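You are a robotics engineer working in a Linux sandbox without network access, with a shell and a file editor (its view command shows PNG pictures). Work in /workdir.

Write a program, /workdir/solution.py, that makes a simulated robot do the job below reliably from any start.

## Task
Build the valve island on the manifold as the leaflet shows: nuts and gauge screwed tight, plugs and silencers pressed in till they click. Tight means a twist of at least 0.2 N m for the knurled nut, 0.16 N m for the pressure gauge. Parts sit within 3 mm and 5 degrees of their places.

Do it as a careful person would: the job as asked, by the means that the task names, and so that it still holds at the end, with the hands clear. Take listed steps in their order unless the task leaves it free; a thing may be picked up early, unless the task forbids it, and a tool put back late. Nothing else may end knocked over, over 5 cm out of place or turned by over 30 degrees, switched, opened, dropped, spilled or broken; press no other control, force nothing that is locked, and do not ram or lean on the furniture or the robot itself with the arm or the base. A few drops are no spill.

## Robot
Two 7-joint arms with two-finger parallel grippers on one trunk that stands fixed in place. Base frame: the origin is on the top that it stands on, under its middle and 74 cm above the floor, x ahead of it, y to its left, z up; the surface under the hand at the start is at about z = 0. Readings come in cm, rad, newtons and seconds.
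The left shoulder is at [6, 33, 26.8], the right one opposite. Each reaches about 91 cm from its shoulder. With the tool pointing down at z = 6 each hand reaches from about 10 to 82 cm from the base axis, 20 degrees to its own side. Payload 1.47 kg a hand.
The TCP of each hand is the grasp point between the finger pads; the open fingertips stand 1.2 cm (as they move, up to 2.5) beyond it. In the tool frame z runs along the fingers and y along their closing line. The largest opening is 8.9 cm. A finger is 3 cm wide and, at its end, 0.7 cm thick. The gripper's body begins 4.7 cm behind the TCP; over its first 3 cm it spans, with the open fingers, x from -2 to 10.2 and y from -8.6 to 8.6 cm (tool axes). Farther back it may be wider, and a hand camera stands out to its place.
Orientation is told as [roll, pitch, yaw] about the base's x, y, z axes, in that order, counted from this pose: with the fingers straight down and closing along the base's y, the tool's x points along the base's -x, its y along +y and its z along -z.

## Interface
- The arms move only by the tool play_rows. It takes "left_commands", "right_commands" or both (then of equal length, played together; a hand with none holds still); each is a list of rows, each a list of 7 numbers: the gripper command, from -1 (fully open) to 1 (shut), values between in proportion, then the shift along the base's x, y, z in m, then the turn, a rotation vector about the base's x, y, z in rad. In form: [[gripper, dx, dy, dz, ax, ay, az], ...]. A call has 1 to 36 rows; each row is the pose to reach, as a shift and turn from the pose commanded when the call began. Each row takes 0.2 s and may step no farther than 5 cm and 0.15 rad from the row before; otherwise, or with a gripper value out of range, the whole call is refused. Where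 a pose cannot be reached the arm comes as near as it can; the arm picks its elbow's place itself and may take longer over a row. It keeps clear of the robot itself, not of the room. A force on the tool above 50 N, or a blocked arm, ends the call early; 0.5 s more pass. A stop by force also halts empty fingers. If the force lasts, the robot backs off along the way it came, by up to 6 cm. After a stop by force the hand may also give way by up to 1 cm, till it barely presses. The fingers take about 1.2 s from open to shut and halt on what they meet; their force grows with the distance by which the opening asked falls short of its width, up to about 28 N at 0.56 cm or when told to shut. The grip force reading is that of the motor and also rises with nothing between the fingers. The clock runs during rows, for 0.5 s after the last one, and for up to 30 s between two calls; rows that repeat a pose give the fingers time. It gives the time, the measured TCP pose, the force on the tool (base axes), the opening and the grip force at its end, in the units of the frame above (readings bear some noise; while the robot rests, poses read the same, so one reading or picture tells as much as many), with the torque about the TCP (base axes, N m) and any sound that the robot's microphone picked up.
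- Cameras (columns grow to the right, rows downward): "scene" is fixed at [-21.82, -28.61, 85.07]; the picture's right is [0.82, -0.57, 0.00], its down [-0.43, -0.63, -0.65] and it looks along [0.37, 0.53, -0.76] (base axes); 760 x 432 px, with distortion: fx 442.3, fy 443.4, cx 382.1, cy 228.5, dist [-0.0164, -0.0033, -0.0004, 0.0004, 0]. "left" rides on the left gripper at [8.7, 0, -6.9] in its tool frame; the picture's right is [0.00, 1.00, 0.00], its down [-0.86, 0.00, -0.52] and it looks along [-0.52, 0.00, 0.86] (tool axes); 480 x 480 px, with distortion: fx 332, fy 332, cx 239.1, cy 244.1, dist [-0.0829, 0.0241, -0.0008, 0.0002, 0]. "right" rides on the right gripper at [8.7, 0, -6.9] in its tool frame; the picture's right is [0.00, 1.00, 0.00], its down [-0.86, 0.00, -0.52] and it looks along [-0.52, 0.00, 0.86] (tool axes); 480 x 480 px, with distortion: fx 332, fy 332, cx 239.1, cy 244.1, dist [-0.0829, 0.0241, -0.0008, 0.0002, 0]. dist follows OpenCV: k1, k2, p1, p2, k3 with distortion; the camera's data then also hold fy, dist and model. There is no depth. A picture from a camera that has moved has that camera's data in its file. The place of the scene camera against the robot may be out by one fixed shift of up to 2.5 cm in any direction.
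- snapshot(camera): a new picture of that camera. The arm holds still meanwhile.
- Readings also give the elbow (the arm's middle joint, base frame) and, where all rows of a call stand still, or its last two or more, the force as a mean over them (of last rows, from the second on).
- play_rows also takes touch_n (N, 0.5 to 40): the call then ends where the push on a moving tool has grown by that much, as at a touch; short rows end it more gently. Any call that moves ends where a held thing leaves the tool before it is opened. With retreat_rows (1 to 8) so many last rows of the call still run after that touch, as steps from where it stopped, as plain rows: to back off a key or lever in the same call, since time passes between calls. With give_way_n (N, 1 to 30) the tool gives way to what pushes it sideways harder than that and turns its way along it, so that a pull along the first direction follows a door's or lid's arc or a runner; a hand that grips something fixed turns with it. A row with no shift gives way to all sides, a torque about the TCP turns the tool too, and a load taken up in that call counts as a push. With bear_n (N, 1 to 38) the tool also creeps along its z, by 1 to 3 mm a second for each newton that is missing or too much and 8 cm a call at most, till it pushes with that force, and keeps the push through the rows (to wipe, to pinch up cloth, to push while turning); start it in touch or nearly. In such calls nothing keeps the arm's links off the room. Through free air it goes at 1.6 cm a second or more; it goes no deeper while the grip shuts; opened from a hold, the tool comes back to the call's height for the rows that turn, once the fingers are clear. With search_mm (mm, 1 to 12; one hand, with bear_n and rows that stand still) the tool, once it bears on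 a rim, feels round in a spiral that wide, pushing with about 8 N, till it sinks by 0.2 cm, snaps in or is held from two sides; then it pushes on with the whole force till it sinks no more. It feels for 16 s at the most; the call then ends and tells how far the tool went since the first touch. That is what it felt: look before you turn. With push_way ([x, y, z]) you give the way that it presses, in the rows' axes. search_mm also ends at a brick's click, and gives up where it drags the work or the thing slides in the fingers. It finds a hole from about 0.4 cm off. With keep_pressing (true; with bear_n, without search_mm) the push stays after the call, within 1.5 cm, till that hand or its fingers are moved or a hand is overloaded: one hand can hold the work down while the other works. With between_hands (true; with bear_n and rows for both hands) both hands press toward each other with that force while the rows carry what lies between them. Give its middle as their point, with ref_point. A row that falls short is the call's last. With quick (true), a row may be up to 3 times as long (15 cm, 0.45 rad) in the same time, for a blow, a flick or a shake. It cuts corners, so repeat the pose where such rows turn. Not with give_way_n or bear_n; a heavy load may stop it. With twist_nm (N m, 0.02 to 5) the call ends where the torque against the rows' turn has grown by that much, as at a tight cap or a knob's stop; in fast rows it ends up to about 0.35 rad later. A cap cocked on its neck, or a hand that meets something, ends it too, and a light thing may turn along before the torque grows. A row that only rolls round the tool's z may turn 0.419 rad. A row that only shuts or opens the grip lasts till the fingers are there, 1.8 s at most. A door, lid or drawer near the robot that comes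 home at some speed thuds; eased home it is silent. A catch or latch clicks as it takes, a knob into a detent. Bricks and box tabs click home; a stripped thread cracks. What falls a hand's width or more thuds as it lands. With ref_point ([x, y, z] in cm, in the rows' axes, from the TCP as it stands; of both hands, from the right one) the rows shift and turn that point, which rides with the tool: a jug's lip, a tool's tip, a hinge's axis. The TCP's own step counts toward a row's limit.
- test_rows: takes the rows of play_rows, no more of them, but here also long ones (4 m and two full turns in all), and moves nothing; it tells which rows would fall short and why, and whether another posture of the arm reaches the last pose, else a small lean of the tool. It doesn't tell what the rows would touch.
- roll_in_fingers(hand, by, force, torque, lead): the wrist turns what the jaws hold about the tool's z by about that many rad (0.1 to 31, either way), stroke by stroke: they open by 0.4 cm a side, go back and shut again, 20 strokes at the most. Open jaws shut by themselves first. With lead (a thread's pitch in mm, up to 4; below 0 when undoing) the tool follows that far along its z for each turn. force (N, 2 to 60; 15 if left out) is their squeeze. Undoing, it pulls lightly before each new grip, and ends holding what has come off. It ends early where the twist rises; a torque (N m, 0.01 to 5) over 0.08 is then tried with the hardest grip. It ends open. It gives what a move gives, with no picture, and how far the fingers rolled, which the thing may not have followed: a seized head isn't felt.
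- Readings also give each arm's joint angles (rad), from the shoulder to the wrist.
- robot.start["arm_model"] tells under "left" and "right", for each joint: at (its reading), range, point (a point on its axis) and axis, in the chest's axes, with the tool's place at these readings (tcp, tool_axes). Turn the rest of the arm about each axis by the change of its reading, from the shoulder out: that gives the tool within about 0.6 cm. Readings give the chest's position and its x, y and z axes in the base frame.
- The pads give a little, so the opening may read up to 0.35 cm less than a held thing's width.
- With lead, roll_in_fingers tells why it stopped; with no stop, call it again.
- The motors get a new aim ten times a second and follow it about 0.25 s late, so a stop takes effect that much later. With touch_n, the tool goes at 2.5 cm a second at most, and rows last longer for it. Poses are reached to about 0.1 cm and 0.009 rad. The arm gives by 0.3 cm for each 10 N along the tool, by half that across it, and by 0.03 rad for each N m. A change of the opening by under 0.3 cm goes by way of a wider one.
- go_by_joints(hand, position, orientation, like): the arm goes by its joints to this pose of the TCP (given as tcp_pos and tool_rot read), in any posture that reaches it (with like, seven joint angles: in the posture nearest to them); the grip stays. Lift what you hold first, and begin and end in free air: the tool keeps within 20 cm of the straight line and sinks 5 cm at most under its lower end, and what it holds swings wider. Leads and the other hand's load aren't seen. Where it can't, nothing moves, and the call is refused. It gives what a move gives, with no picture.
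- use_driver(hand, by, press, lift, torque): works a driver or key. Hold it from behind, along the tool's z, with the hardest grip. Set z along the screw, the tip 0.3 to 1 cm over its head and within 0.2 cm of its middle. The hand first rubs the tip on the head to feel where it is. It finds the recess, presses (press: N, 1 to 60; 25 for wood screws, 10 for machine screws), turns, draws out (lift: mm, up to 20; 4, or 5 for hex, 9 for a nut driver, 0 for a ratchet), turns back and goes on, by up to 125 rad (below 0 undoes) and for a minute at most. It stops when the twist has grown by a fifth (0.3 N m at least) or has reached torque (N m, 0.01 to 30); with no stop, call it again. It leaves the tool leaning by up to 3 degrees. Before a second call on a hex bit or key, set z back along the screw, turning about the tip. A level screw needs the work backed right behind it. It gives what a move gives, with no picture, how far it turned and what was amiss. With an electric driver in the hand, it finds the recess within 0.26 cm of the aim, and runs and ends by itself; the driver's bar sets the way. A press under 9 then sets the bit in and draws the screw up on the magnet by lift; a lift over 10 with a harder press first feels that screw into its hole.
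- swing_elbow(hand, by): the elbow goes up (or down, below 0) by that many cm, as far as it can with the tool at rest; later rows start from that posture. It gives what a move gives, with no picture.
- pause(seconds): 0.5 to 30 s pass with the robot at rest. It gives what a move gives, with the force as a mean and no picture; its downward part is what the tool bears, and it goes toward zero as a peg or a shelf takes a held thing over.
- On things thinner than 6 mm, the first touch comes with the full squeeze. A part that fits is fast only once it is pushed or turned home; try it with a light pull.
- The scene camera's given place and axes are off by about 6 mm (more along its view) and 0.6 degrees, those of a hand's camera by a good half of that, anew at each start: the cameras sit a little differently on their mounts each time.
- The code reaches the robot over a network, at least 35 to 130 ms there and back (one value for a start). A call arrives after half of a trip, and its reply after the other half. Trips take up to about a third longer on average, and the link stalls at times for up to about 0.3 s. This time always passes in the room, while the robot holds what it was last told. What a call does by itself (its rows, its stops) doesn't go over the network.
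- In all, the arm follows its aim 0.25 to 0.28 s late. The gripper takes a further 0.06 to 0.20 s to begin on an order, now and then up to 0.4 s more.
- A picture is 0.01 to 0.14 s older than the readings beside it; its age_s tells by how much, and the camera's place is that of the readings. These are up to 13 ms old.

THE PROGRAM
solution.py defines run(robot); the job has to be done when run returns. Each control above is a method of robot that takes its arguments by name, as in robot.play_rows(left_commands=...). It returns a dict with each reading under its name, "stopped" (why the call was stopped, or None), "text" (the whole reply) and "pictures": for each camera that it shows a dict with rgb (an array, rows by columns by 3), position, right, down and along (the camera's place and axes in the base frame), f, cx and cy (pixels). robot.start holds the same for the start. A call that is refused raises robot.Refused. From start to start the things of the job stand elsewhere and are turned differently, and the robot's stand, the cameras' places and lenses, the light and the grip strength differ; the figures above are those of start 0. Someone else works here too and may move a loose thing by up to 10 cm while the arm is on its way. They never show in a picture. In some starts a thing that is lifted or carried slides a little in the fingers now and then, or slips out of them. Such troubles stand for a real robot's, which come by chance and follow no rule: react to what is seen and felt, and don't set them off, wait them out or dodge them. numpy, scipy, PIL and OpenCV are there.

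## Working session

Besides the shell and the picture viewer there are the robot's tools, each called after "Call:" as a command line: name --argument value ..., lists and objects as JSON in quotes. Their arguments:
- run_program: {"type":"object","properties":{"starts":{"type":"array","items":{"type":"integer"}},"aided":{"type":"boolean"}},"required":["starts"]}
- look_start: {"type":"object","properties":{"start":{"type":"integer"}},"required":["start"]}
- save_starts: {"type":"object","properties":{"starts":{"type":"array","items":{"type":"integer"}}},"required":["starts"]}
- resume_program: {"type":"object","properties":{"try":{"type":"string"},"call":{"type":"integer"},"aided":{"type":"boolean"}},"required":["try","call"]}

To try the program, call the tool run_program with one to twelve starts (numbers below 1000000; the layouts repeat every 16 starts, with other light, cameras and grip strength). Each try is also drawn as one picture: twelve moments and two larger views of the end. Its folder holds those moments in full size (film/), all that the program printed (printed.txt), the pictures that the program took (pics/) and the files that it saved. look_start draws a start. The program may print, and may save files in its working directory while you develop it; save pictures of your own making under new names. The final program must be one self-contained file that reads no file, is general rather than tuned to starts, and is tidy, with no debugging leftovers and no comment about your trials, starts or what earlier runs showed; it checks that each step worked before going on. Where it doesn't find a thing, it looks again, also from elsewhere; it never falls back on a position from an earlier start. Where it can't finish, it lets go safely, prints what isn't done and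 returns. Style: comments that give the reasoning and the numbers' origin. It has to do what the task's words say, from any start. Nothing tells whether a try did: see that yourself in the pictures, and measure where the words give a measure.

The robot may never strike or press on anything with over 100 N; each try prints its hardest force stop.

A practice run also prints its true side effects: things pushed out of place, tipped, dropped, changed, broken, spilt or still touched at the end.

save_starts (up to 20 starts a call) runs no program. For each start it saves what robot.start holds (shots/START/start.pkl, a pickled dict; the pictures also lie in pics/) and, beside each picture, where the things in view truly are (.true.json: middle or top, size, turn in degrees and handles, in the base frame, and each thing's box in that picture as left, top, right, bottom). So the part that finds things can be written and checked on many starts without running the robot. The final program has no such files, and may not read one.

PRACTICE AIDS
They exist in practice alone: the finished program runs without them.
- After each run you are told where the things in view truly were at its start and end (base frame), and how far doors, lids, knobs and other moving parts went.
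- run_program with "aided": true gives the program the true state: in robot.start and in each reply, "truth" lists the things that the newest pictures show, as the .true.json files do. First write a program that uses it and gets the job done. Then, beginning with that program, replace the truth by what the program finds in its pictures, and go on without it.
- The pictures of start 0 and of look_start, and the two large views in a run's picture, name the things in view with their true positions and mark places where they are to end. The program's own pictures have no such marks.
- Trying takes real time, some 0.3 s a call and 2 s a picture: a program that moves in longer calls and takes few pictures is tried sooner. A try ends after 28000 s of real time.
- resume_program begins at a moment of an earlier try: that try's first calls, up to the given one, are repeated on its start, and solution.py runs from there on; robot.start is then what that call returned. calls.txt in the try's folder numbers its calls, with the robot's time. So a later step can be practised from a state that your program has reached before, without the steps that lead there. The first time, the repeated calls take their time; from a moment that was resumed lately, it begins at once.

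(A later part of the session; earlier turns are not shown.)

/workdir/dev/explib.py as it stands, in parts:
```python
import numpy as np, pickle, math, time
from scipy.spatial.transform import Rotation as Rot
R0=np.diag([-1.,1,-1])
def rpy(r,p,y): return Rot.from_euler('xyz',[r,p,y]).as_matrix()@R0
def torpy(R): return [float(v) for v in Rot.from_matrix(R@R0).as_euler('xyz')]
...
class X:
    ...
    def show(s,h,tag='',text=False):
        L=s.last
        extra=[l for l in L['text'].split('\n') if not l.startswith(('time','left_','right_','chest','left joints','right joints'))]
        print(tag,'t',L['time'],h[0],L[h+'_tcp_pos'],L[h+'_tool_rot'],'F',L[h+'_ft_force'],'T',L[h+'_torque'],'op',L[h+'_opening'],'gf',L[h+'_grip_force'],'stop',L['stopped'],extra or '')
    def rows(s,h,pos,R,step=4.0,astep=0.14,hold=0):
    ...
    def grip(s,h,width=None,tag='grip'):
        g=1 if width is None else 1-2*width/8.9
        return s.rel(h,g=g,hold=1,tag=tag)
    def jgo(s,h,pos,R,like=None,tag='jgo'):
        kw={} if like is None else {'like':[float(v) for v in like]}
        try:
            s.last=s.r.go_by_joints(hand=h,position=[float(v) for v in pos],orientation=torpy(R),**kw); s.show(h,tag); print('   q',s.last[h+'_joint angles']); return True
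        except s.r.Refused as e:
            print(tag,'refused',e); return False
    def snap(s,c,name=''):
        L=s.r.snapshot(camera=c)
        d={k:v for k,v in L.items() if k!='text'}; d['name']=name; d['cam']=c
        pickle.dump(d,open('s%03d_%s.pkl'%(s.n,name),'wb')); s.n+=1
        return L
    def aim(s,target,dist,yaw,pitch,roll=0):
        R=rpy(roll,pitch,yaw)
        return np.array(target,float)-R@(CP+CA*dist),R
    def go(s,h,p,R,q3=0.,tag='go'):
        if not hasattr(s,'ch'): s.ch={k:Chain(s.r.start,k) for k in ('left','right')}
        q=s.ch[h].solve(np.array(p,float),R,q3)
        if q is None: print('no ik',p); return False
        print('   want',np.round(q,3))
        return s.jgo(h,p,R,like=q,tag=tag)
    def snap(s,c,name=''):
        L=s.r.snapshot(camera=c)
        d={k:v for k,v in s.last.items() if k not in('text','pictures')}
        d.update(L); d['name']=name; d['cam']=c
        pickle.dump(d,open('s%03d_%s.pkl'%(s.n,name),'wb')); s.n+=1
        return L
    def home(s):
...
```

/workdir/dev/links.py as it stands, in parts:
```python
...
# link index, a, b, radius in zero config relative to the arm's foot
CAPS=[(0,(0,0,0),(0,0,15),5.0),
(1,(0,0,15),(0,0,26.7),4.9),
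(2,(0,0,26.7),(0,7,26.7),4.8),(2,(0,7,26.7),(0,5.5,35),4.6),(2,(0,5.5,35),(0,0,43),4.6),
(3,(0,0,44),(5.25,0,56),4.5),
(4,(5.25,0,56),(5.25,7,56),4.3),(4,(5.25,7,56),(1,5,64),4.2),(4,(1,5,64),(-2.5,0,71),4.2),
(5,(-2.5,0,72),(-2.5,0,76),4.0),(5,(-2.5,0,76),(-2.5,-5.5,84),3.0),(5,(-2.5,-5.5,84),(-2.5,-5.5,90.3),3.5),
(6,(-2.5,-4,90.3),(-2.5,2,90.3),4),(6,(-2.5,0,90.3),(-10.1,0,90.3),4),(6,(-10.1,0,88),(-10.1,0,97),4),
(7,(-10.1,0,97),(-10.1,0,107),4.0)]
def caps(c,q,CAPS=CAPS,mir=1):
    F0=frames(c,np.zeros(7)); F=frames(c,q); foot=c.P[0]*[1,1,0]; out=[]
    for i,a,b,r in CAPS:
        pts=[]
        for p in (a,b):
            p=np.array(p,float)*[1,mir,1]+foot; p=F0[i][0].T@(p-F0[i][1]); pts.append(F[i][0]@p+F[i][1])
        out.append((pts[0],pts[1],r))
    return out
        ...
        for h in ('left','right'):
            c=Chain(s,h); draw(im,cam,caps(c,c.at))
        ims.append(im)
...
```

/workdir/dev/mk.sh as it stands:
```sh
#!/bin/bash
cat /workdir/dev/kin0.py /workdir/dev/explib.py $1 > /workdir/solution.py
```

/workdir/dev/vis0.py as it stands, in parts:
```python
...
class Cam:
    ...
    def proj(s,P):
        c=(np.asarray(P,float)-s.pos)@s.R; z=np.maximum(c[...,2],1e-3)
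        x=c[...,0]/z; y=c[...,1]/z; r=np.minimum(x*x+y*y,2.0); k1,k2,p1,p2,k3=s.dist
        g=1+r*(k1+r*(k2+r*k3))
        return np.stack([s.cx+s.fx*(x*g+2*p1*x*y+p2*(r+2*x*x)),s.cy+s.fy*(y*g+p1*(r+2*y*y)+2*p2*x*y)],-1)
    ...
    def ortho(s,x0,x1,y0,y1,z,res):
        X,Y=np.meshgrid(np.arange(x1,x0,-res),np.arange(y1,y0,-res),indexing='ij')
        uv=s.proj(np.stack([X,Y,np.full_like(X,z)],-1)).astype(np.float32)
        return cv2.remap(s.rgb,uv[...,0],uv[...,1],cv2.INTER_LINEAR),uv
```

View /tmp/a.png

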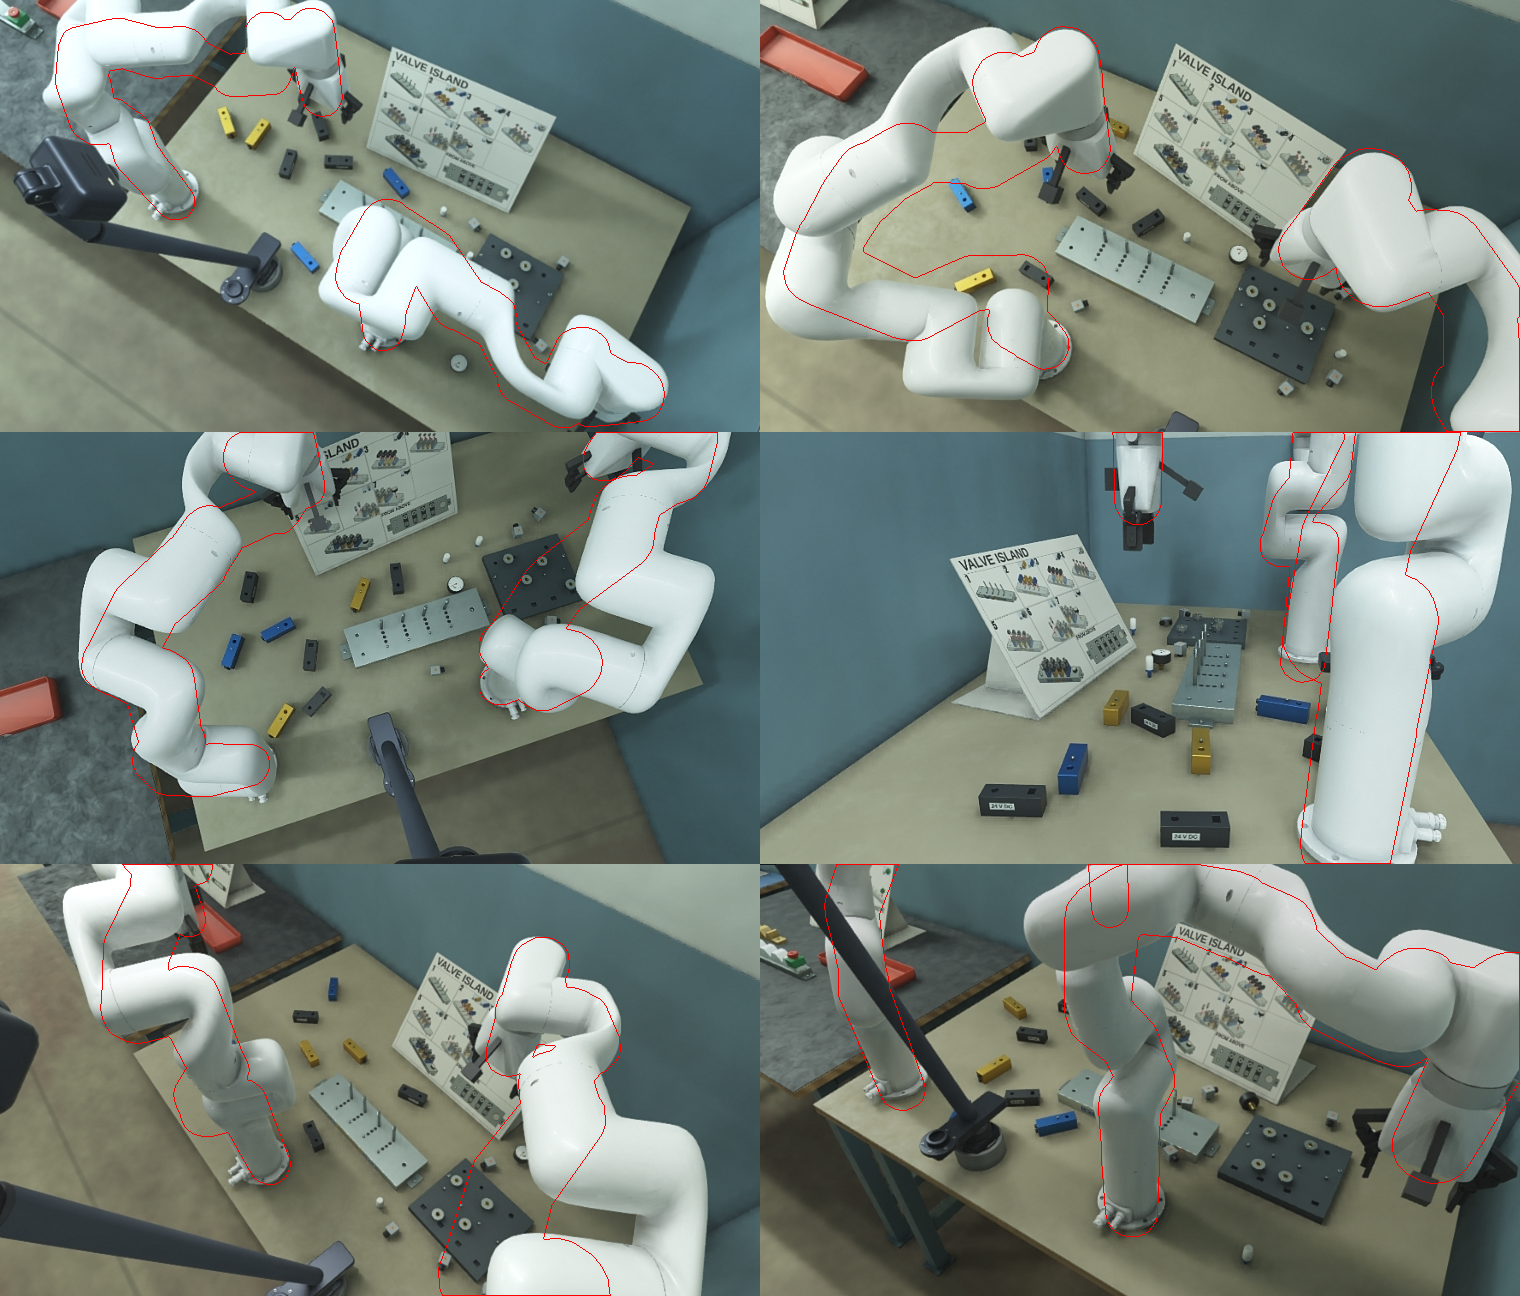

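```bash
cd /workdir; python3 - <<'EOF'
import re
s=open('dev/links.py').read()
a=s.index('CAPS=[');b=s.index('def caps')
s=s[:a]+'''CAPS=[(0,(0,0,0),(0,0,15),5.0),
(1,(0,0,15),(0,0,26.7),5.0),
(2,(0,0,26.7),(0,8,26.7),5.0),(2,(0,8,26.7),(0,7.5,36),5.0),(2,(0,7.5,36),(0,0,39),5.0),(2,(0,0,39),(0,0,45),4.8),
(3,(0,0,45),(3,-7.5,50),4.6),(3,(3,-7.5,50),(5.25,-7.5,56),4.8),
(4,(5.25,-7.5,56),(5.25,1,56),4.8),(4,(5.25,0,56),(-2.5,0,60),4.8),(4,(-2.5,0,60),(-2.5,0,74),4.6),
(5,(-2.5,0,74),(-2.5,-6,82),3.8),(5,(-2.5,-6,82),(-2.5,-6,90.3),4.0),
(6,(-2.5,-6,90.3),(-2.5,2,90.3),4.5),(6,(-2.5,1,90.3),(-10.1,0,89),4.5),(6,(-10.1,0,87),(-10.1,0,97),4.5),
(7,(-10.1,0,97),(-10.1,0,106),4.2)]
'''+s[b:]
s=s.replace("caps(c,c.at))","caps(c,c.at,mir=-1 if h=='left' else 1))")
open('dev/links.py','w').write(s)
EOF
python3 dev/links.py 1 5 11 3 13 15
```

```text
(no output)
```

View /tmp/a.png

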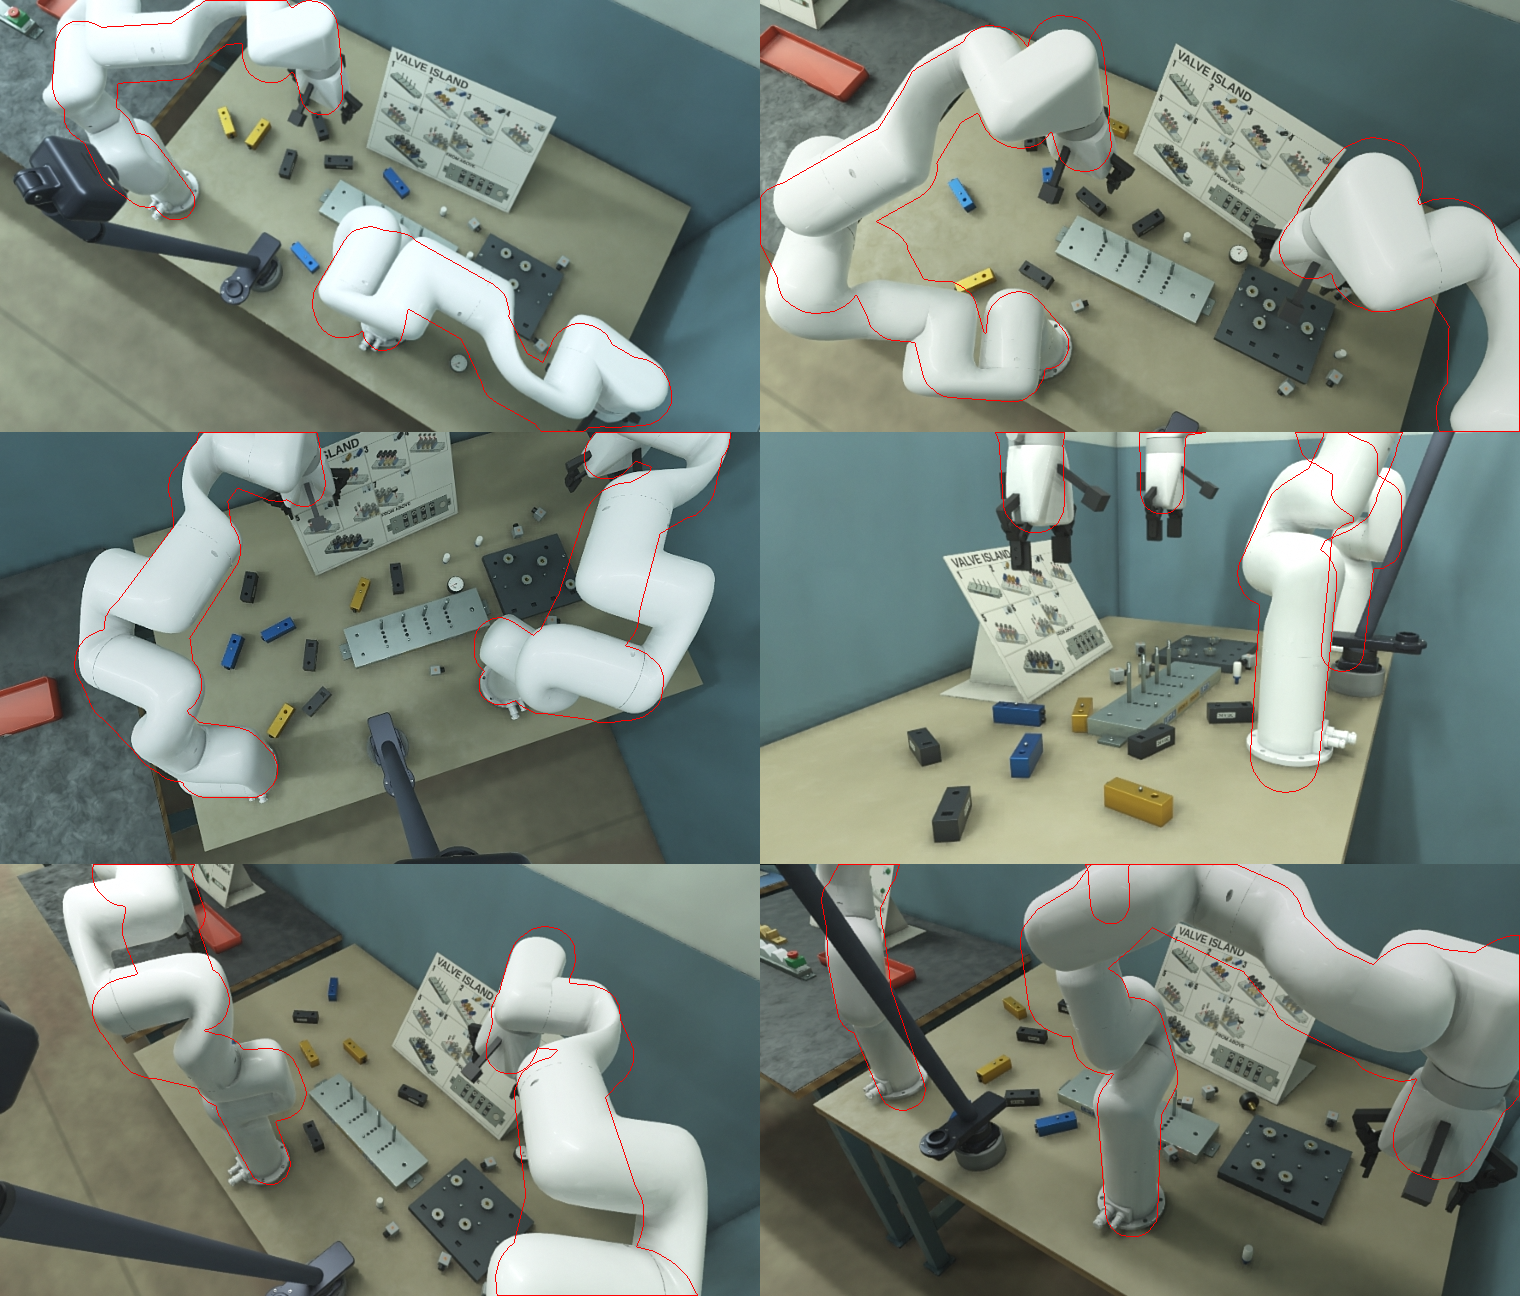

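```bash
cd /workdir; python3 - <<'EOF'
s=open('dev/links.py').read()
a=s.index('CAPS=[');b=s.index('def caps')
s=s[:a]+'''CAPS=[(0,(0,0,0),(0,0,15),5.0),
(1,(0,0,15),(0,0,26.7),5.0),
(2,(0,0,26.7),(0,8,26.7),5.0),(2,(0,8,26.7),(0,8,38),5.0),(2,(0,8,38),(0,0,38),5.0),(2,(0,0,38),(0,0,45),4.8),
(3,(0,0,45),(0,0,50),4.6),(3,(0,0,50),(5.25,0,56),4.6),
(4,(5.25,0,56),(5.25,-7.5,56),4.6),(4,(5.25,-7.5,56),(-2.5,-7.5,63),4.6),(4,(-2.5,-7.5,63),(-2.5,0,63),4.6),(4,(-2.5,0,63),(-2.5,0,74),4.6),
(5,(-2.5,0,74),(-2.5,-6,82),3.6),(5,(-2.5,-6,82),(-2.5,-6,90.3),3.6),
(6,(-2.5,-6,90.3),(-2.5,2,90.3),4.5),(6,(-2.5,1,90.3),(-10.1,0,90),4.5),(6,(-10.1,0,88.5),(-10.1,0,97),4.5),
(7,(-10.1,0,97),(-10.1,0,106),4.2)]
'''+s[b:]
open('dev/links.py','w').write(s)
EOF
python3 dev/links.py 2 8 11 10 13 14
```

```text
(no output)
```

View /tmp/a.png

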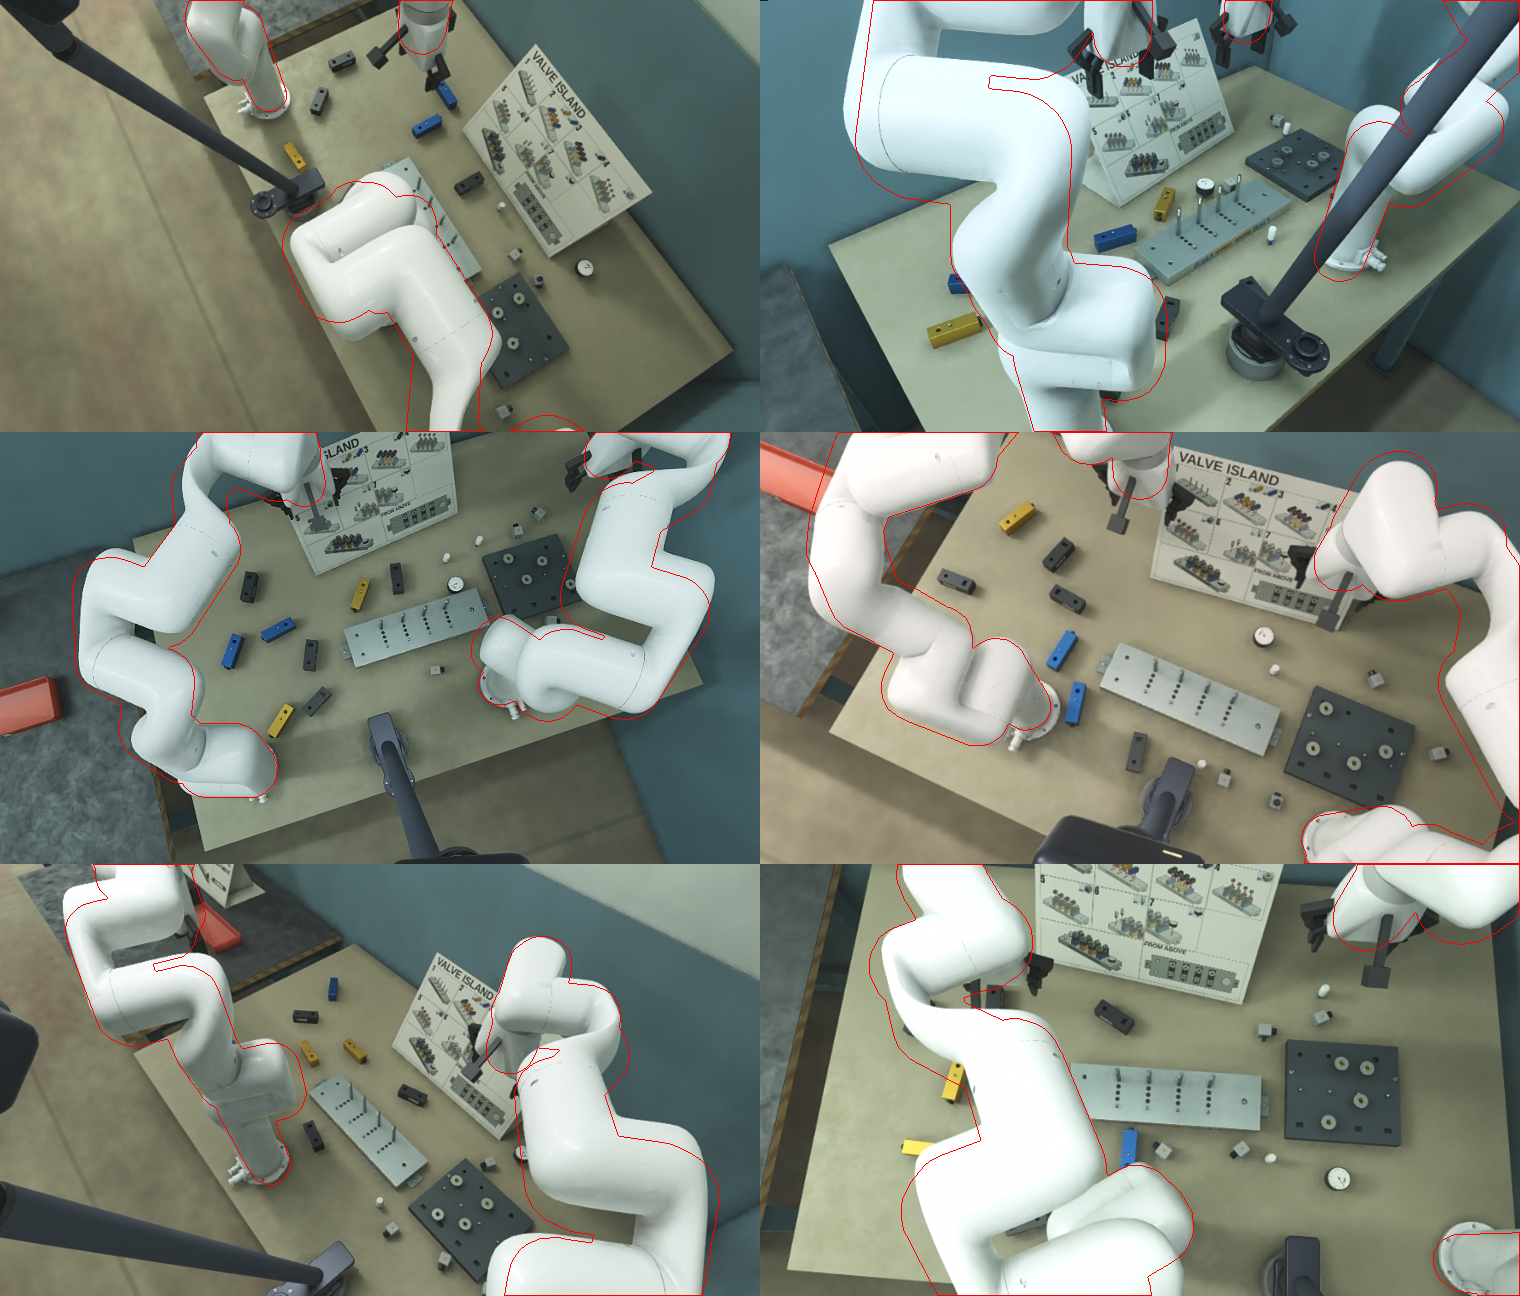

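```bash
cd /workdir
python3 - <<'EOF'
s=open('/workdir/dev/explib.py').read()
s=s.replace("import numpy as np, pickle, math, time","import numpy as np, pickle, math, time\n_LOG=open('log.txt','w')\ndef print(*a): _LOG.write(' '.join(str(v) for v in a)+'\\n'); _LOG.flush()")
s=s.replace("'left joints','right joints'","'left joints','right joints','head pan','stopped'").replace("        print('   want',np.round(q,3))\n","").replace("s.show(h,tag); print('   q',s.last[h+'_joint angles']); return True","s.show(h,tag); return True")
s=s.replace("'stop',L['stopped'],extra or '')","L['stopped'] or '',extra or '')")
open('/workdir/dev/explib.py','w').write(s)
EOF
cat > dev/e4.py <<'EOF'
def run(robot):
    x=X(robot)
    x.home()
    pi=math.pi
    for h,sg in (('left',1),('right',-1)):
        for tg,dist,yaw,pitch,roll in [((20,3,3),32,0,0.3,0),((20,3,3),28,0.7,0.1,0),((20,3,3),28,1.5,0.4,0),((20,3,3),28,2.3,0.0,0),((20,3,3),28,pi,0.3,0),((20,3,3),28,4.0,0.0,0.2),
                ((20,3+9*sg,3),21,pi,0.0,0),((20,3+9*sg,3),21,0,0.0,0),((20,3,3),24,1.57,-0.3,0)]:
            p,R=x.aim(tg,dist,sg*yaw,pitch,roll)
            if x.go(h,p,R): x.snap(h,'man')
        if h=='left':
            parts=[('valve',(44,55,2)),('coil',(40,43,2))]
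        else:
            parts=[('plug',(40,-30,2)),('gauge',(39,-7,3)),('sil',(33,-10,3)),('nut',(26,-30,3))]
        for nm,tg in parts:
            for yaw,pitch in ((1.3,0.1),(2.6,-0.2),(3.9,0.0),(5.0,-0.3)):
                p,R=x.aim(tg,17 if nm!='nut' else 22,yaw,pitch)
                if nm in('gauge','sil') : p,R=x.aim(tg,19,yaw,max(pitch,0))
                if x.go(h,p,R): x.snap(h,nm)
        x.go(h,[34,sg*36,40],rpy(0,0,math.pi))
    # left hand seen from the right camera
    p,R=x.aim((32,14,31),28,pi/2,-0.9); x.go('right',p,R)
    for yaw in (0,pi/2,pi):
        x.go('left',[32,14,27],rpy(0,0,yaw))
        for w in (8.9,4.2,2.2):
            x.grip('left',w); x.snap('right','hand')
            if yaw==0: x.snap('left','own')
    x.grip('left',0.0); x.snap('right','hand'); x.snap('left','own')
    print(time.time()-x.t0)
EOF
dev/mk.sh dev/e4.py
```

```text
(no output)
```

Call:
run_program --starts '[10]' --aided true

```text
start 10: the program ran to its end; ended at 145 s after 118 calls; force stops 0; side effects: none; picture: runs/005_start10/film.png
truly, at the start (base frame, cm): blue lift valve middle [20.0, 32.1, 1.8], turned 85.0 degrees; black coil middle [6.7, 9.2, 1.4], turned 101.0 degrees; gold stroke valve middle [44.3, 55.3, 1.8], turned 67.0 degrees; black coil middle [24.8, 60.5, 1.4], turned 2.0 degrees; black coil middle [39.6, 42.8, 1.4], turned 76.0 degrees; blue lift valve middle [10.5, 24.5, 1.8], turned -76.0 degrees; black coil middle [30.8, 36.3, 1.4], turned 173.0 degrees; knurled nut middle [29.6, -22.0, 2.8], turned -88.0 degrees; grey plug middle [9.0, -19.4, 1.8], turned 94.0 degrees; knurled nut middle [21.0, -22.3, 2.8], turned -87.0 degrees; grey plug middle [9.0, -8.7, 1.6], turned 93.0 degrees; knurled nut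 middle [21.5, -30.5, 2.8], turned -54.0 degrees; grey plug middle [40.1, -29.5, 1.6], turned 135.0 degrees; knurled nut middle [26.1, -35.5, 2.8], turned -79.0 degrees; grey plug middle [30.6, -45.8, 1.6], turned 36.0 degrees; white silencer middle [33.3, -10.0, 2.3], turned 33.0 degrees
truly, at the end (base frame, cm): blue lift valve middle [20.0, 32.1, 1.8], turned 85.0 degrees; black coil middle [6.7, 9.2, 1.4], turned 101.0 degrees; gold stroke valve middle [44.3, 55.3, 1.8], turned 67.0 degrees; black coil middle [24.8, 60.5, 1.4], turned 2.0 degrees; gold stroke valve middle [7.4, 53.1, 1.8], turned 152.0 degrees; black coil middle [39.6, 42.8, 1.4], turned 76.0 degrees; blue lift valve middle [10.5, 24.5, 1.8], turned -76.0 degrees; black coil middle [30.8, 36.3, 1.4], turned 173.0 degrees; knurled nut middle [29.6, -22.0, 2.8], turned -88.0 degrees; grey plug middle [9.0, -19.4, 1.8], turned 94.0 degrees; knurled nut middle [21.0, -22.3, 2.8], turned -87.0 degrees; grey plug middle [9.0, -8.7, 1.6], turned 93.0 degrees; knurled nut middle [21.5, -30.5, 2.8], turned -54.0 degrees; grey plug middle [40.1, -29.5, 1.6], turned 135.0 degrees; knurled nut middle [26.1, -35.5, 2.8], turned -79.0 degrees; grey plug middle [30.6, -45.8, 1.6], turned 36.0 degrees
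```

```bash
cd /workdir; ls runs/005_start10 | tr '\n' ' '; grep -v "gf 0.[012]  *$" runs/005_start10/log.txt | cut -c1-260
```

```text
calls.txt film film.png log.txt pics printed.txt s000_man.pkl s001_man.pkl s002_man.pkl s003_man.pkl s004_man.pkl s005_man.pkl s006_man.pkl s007_man.pkl s008_man.pkl s009_valve.pkl s010_valve.pkl s011_valve.pkl s012_valve.pkl s013_coil.pkl s014_coil.pkl s015_coil.pkl s016_coil.pkl s017_man.pkl s018_man.pkl s019_man.pkl s020_man.pkl s021_man.pkl s022_man.pkl s023_man.pkl s024_man.pkl s025_man.pkl s026_plug.pkl s027_plug.pkl s028_plug.pkl s029_plug.pkl s030_gauge.pkl s031_gauge.pkl s032_gauge.pkl s033_gauge.pkl s034_sil.pkl s035_sil.pkl s036_sil.pkl s037_sil.pkl s038_nut.pkl s039_nut.pkl s040_nut.pkl s041_nut.pkl s042_hand.pkl s043_own.pkl s044_hand.pkl s045_own.pkl s046_hand.pkl s047_own.pkl s048_hand.pkl s049_hand.pkl s050_hand.pkl s051_hand.pkl s052_hand.pkl s053_hand.pkl s054_hand.pkl s055_own.pkl solution.py go t 49.8 l [39.38, 45.27, 9.3] [0.003, -0.302, -1.279] F [0.7, 1.0, -0.5] T [0.03, 0.01, 0.01] op 8.89 gf 0.3  
go t 56.7 r [16.98, 5.6, 20.54] [0.002, 0.098, -0.699] F [0.1, -0.3, -0.1] T [0.0, -0.02, 0.04] op 8.88 gf 0.3  
grip t 144.8 l [31.96, 14.03, 26.97] [0.002, -0.002, 3.14] F [0.0, -0.6, -0.5] T [0.01, 0.01, 0.03] op 0.01 gf 18.6  
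144.41332817077637
```

```bash
cd /workdir; cat > dev/pm.py <<'EOF'
import sys,cv2,numpy as np,pickle
# usage: pm.py out cols scale crop(x0,y0,x1,y1 or -) files...
out,cols,sc,crop=sys.argv[1],int(sys.argv[2]),float(sys.argv[3]),sys.argv[4]
ims=[]
for f in sys.argv[5:]:
    if f.endswith('.pkl'):
        d=pickle.load(open(f,'rb')); im=list(d['pictures'].values())[0]['rgb'][...,::-1].copy()
    else: im=cv2.imread(f)
    if crop!='-':
        a,b,c,e=map(int,crop.split(',')); im=im[b:e,a:c]
    im=cv2.resize(im,None,fx=sc,fy=sc,interpolation=cv2.INTER_CUBIC if sc>1 else cv2.INTER_AREA)
    cv2.putText(im,f.split('/')[-1][:-4],(3,14),0,0.5,(0,255,255),1)
    ims.append(im)
H=max(i.shape[0] for i in ims);W=max(i.shape[1] for i in ims)
ims=[cv2.copyMakeBorder(i,0,H-i.shape[0],0,W-i.shape[1],0) for i in ims]
while len(ims)%cols: ims.append(ims[0]*0)
cv2.imwrite(out,np.vstack([np.hstack(ims[i:i+cols]) for i in range(0,len(ims),cols)]))
EOF
D=runs/005_start10; python3 dev/pm.py /tmp/a.png 5 0.65 - $D/s*man.pkl; python3 dev/pm.py /tmp/b.png 4 1.25 90,90,390,390 $D/s*{valve,coil,plug,gauge}.pkl
```

```text
(no output)
```

View /tmp/a.png

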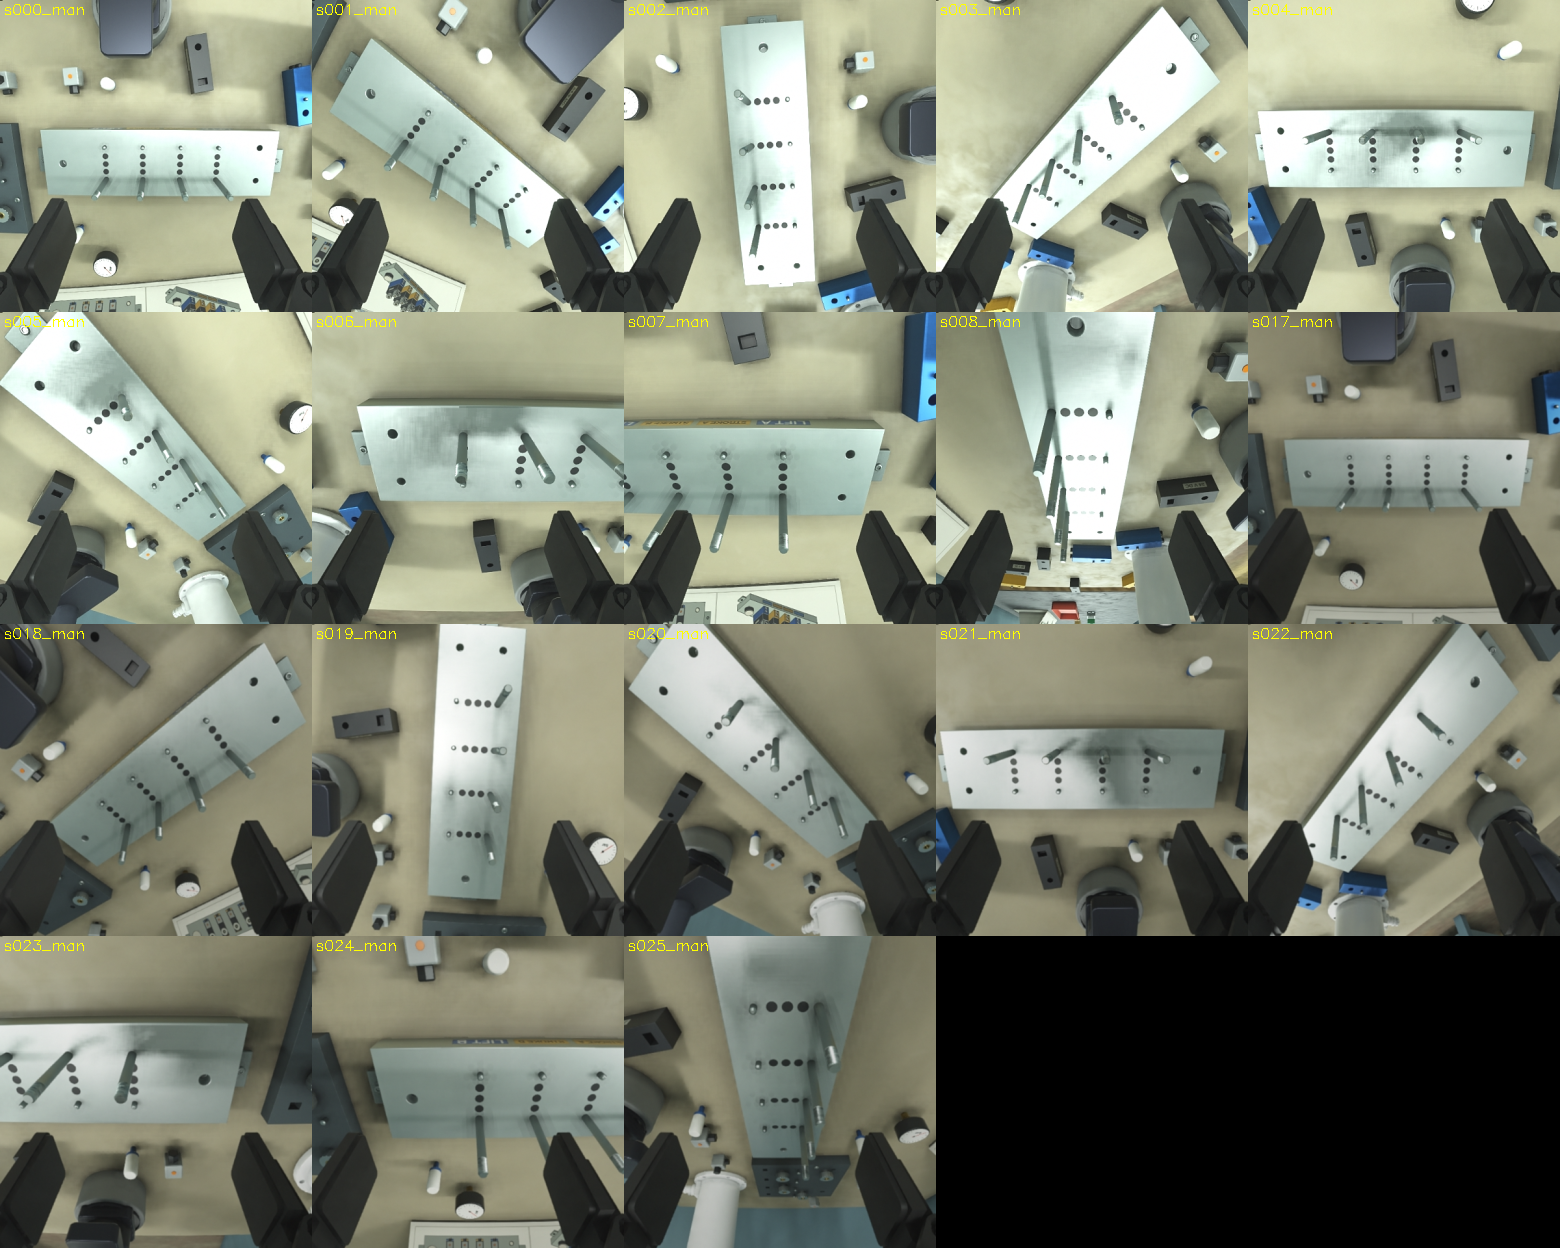

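View /tmp/b.png

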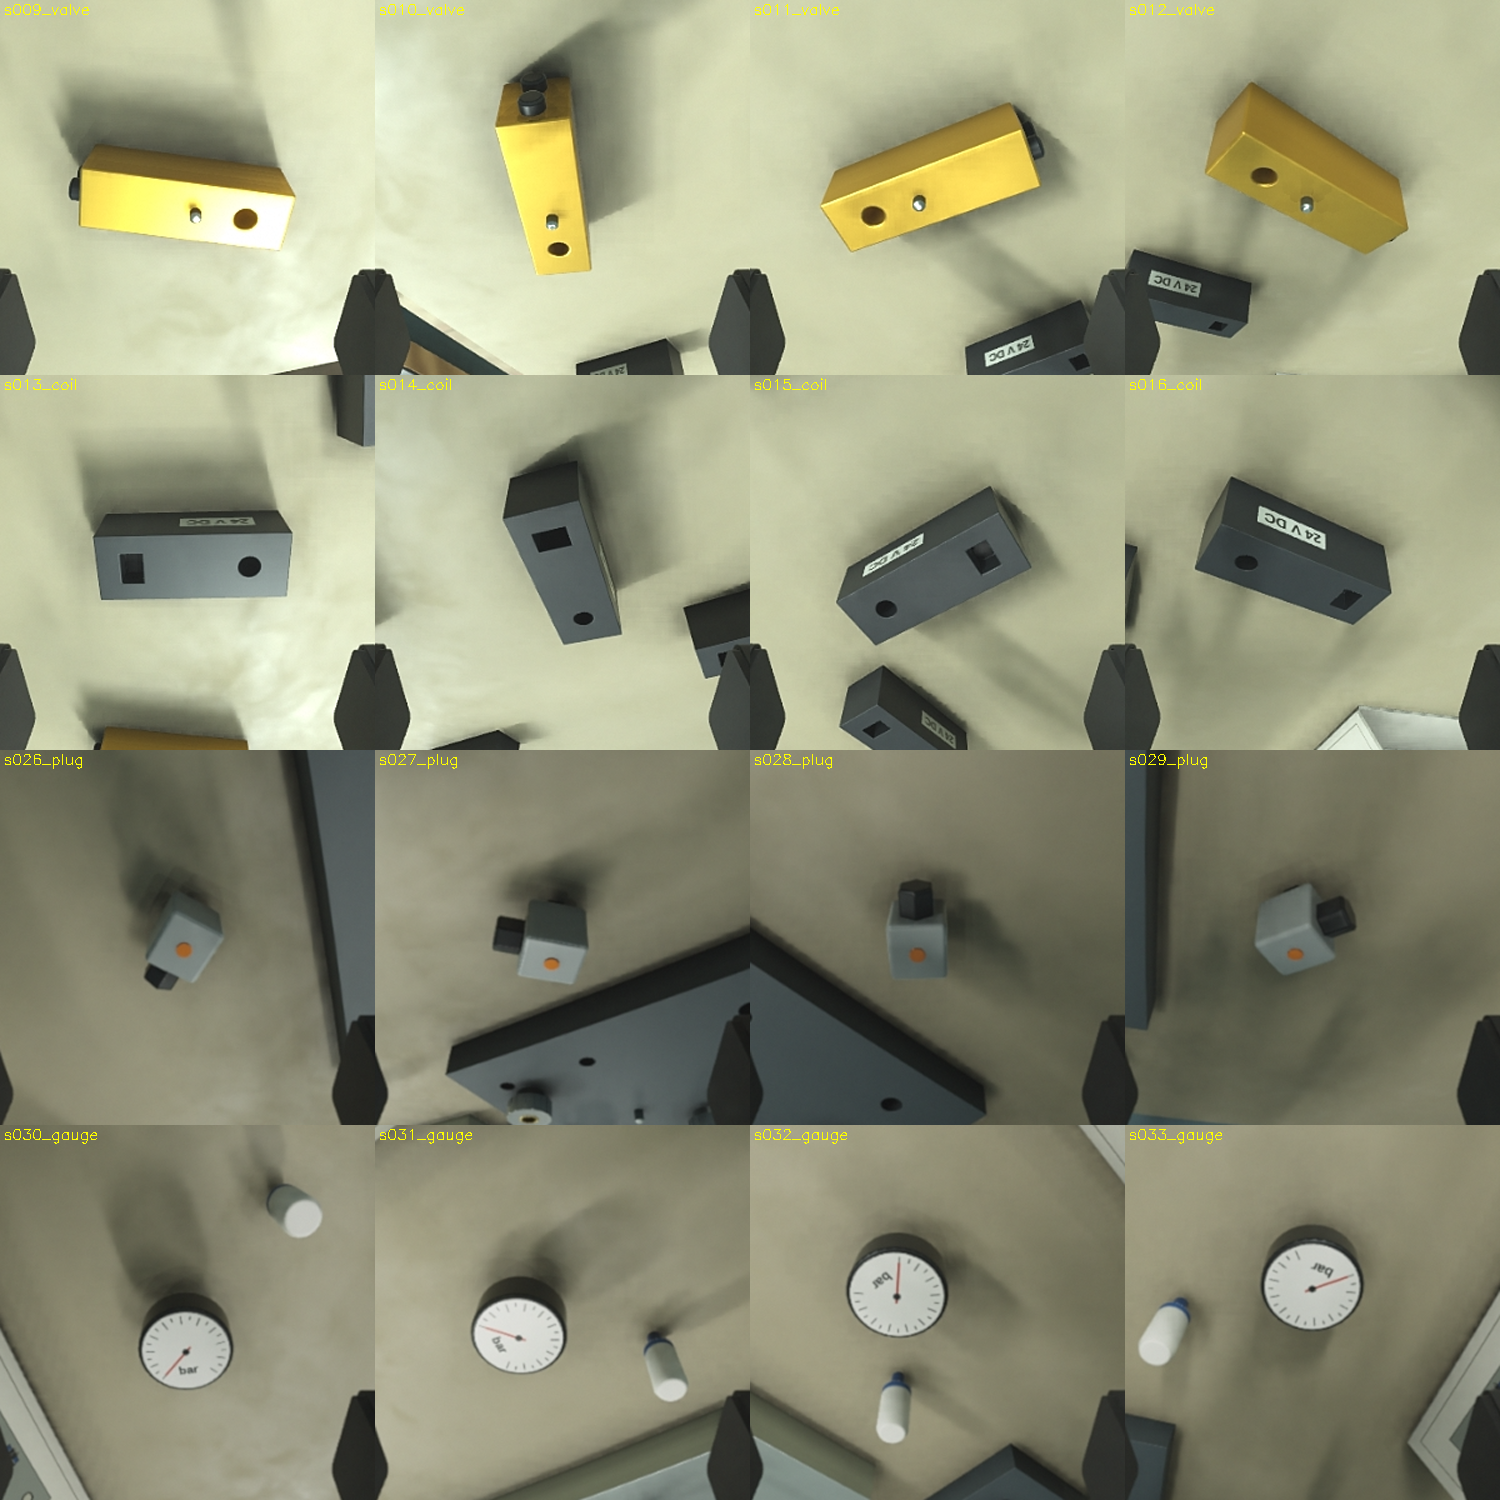

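```bash
cd /workdir; cat > dev/ba0.py <<'EOF'
import sys; sys.path.insert(0,'/workdir/dev')
from vis0 import *; from kin0 import *
from scipy.optimize import least_squares
from scipy import ndimage as ndi
np.set_printoptions(precision=3,suppress=True,linewidth=170)
R0=np.diag([-1.,1,-1])
def rpy(r,p,y): return Rot.from_euler('xyz',[r,p,y]).as_matrix()@R0
def load(f):
    d=pickle.load(open(f,'rb')); h=d['cam']; c=Cam(d['pictures'][h]); c.h=h; c.d=d; c.f=f
    c.tp=np.array(d[h+'_tcp_pos']); c.tR=rpy(*d[h+'_tool_rot']); c.q=np.array(d[h+'_joint angles']); return c
def dots(c,z=3.0,box=(12,28,-20,25),res=0.04):
    im,uv=c.ortho(*box,z,res); g=im.astype(np.float32).mean(2)
    bg=cv2.morphologyEx(cv2.GaussianBlur(g,(0,0),1.5),cv2.MORPH_CLOSE,cv2.getStructuringElement(cv2.MORPH_ELLIPSE,(31,31)))
    r=cv2.GaussianBlur(g,(0,0),1)/np.maximum(bg,1)
    lab,n=ndi.label(r<0.68); out=[]
    for i,sl in enumerate(ndi.find_objects(lab)):
        m=lab[sl]==i+1; a=m.sum()*res*res
        if not 0.3<a<1.3: continue
        yy,xx=np.nonzero(m); ev=np.linalg.eigvalsh(np.cov(yy,xx))
        if ev[1]>1.25*ev[0] or a/(4*np.pi*np.sqrt(ev.prod())*res*res)<0.97: continue
        P=np.array([box[1]-(yy.mean()+sl[0].start)*res,box[3]-(xx.mean()+sl[1].start)*res,z])
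        out.append((P,c.proj(P),2*np.sqrt(a/np.pi)))
    return out
if __name__=='__main__':
    cams=[load(f) for f in sorted(glob.glob('/workdir/runs/005_start10/s*man.pkl'))]
    for c in cams[:9:2]+cams[9::2]: print(c.h,c.tR.T@(c.pos-c.tp),Rot.from_matrix(c.tR.T@c.R).as_rotvec())
    pts=[];obs=[]
    for k,c in enumerate(cams):
        for P,uv,d in dots(c):
            j=[i for i,Q in enumerate(pts) if np.linalg.norm(np.mean(Q,0)[:2]-P[:2])<0.62]
            if not j: pts.append([P]); j=[len(pts)-1]
            else: pts[j[0]].append(P)
            obs.append((k,j[0],uv,d))
    for Q in sorted(pts,key=lambda Q:(round(Q[0][1]/3),Q[0][0])): print(len(Q),np.mean(Q,0),np.std(Q,0))
    pickle.dump((obs,pts),open('/tmp/obs.pkl','wb'))
EOF
python3 dev/ba0.py
```

```text
left [ 8.68  -0.051 -6.945] [-0.428 -0.427  1.528]
left [ 8.739  0.011 -6.927] [-0.425 -0.429  1.529]
left [ 8.691  0.08  -6.989] [-0.425 -0.425  1.53 ]
left [ 8.646  0.046 -7.018] [-0.423 -0.423  1.529]
left [ 8.671 -0.008 -6.973] [-0.424 -0.425  1.528]
right [ 8.679 -0.047 -6.841] [-0.426 -0.429  1.528]
right [ 8.61  -0.091 -6.935] [-0.427 -0.425  1.526]
right [ 8.625  0.048 -6.921] [-0.423 -0.423  1.53 ]
right [ 8.619  0.037 -6.906] [-0.424 -0.424  1.529]
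right [ 8.642 -0.018 -6.883] [-0.427 -0.425  1.53 ]
1 [ 20.516 -11.508   3.   ] [0. 0. 0.]
1 [ 21.745 -11.21    3.   ] [0. 0. 0.]
3 [ 21.35  -10.621   3.   ] [0.254 0.112 0.   ]
3 [19.312 -4.798  3.   ] [0.091 0.184 0.   ]
11 [19.929 -4.317  3.   ] [0.255 0.232 0.   ]
2 [20.591 -4.924  3.   ] [0.043 0.046 0.   ]
10 [21.129 -4.369  3.   ] [0.268 0.171 0.   ]
2 [21.801 -4.921  3.   ] [0.042 0.045 0.   ]
7 [22.261 -4.382  3.   ] [0.243 0.169 0.   ]
1 [19.42 -3.62  3.  ] [0. 0. 0.]
1 [20.614 -3.621  3.   ] [0. 0. 0.]
2 [22.063 -3.72   3.   ] [0.245 0.095 0.   ]
4 [19.32  1.01  3.  ] [0.081 0.296 0.   ]
12 [20.05   1.243  3.   ] [0.252 0.206 0.   ]
2 [20.576  0.747  3.   ] [0.044 0.055 0.   ]
13 [21.142  1.316  3.   ] [0.262 0.242 0.   ]
2 [21.782  0.75   3.   ] [0.039 0.049 0.   ]
11 [22.222  1.239  3.   ] [0.284 0.237 0.   ]
2 [19.634  1.871  3.   ] [0.225 0.052 0.   ]
1 [20.601  1.923  3.   ] [0. 0. 0.]
1 [21.813  1.925  3.   ] [0. 0. 0.]
4 [19.306  6.682  3.   ] [0.079 0.299 0.   ]
10 [19.989  6.784  3.   ] [0.193 0.195 0.   ]
2 [19.609  7.465  3.   ] [0.217 0.016 0.   ]
3 [20.734  7.354  3.   ] [0.213 0.155 0.   ]
11 [20.942  6.666  3.   ] [0.254 0.17  0.   ]
3 [21.583  7.336  3.   ] [0.15  0.109 0.   ]
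11 [22.025  6.677  3.   ] [0.281 0.204 0.   ]
2 [22.691  7.27   3.   ] [0.007 0.04  0.   ]
1 [22.935  6.642  3.   ] [0. 0. 0.]
3 [19.291 12.775  3.   ] [0.087 0.262 0.   ]
1 [19.796 13.087  3.   ] [0. 0. 0.]
9 [19.91  12.238  3.   ] [0.258 0.148 0.   ]
3 [20.462 12.938  3.   ] [0.15  0.097 0.   ]
7 [21.006 12.212  3.   ] [0.19  0.147 0.   ]
4 [21.653 12.814  3.   ] [0.136 0.236 0.   ]
9 [22.173 12.212  3.   ] [0.243 0.125 0.   ]
1 [22.674 12.918  3.   ] [0. 0. 0.]
1 [22.91  12.255  3.   ] [0. 0. 0.]
2 [18.131 19.45   3.   ] [0.25  0.094 0.   ]
2 [17.813 18.719  3.   ] [0.088 0.211 0.   ]
9 [18.64  18.561  3.   ] [0.207 0.197 0.   ]
1 [18.823 19.352  3.   ] [0. 0. 0.]
2 [23.073 19.159  3.   ] [0.105 0.222 0.   ]
8 [23.592 18.583  3.   ] [0.19  0.143 0.   ]
1 [24.316 18.628  3.   ] [0. 0. 0.]
2 [23.84  19.481  3.   ] [0.236 0.086 0.   ]
1 [13.385 24.651  3.   ] [0. 0. 0.]
```

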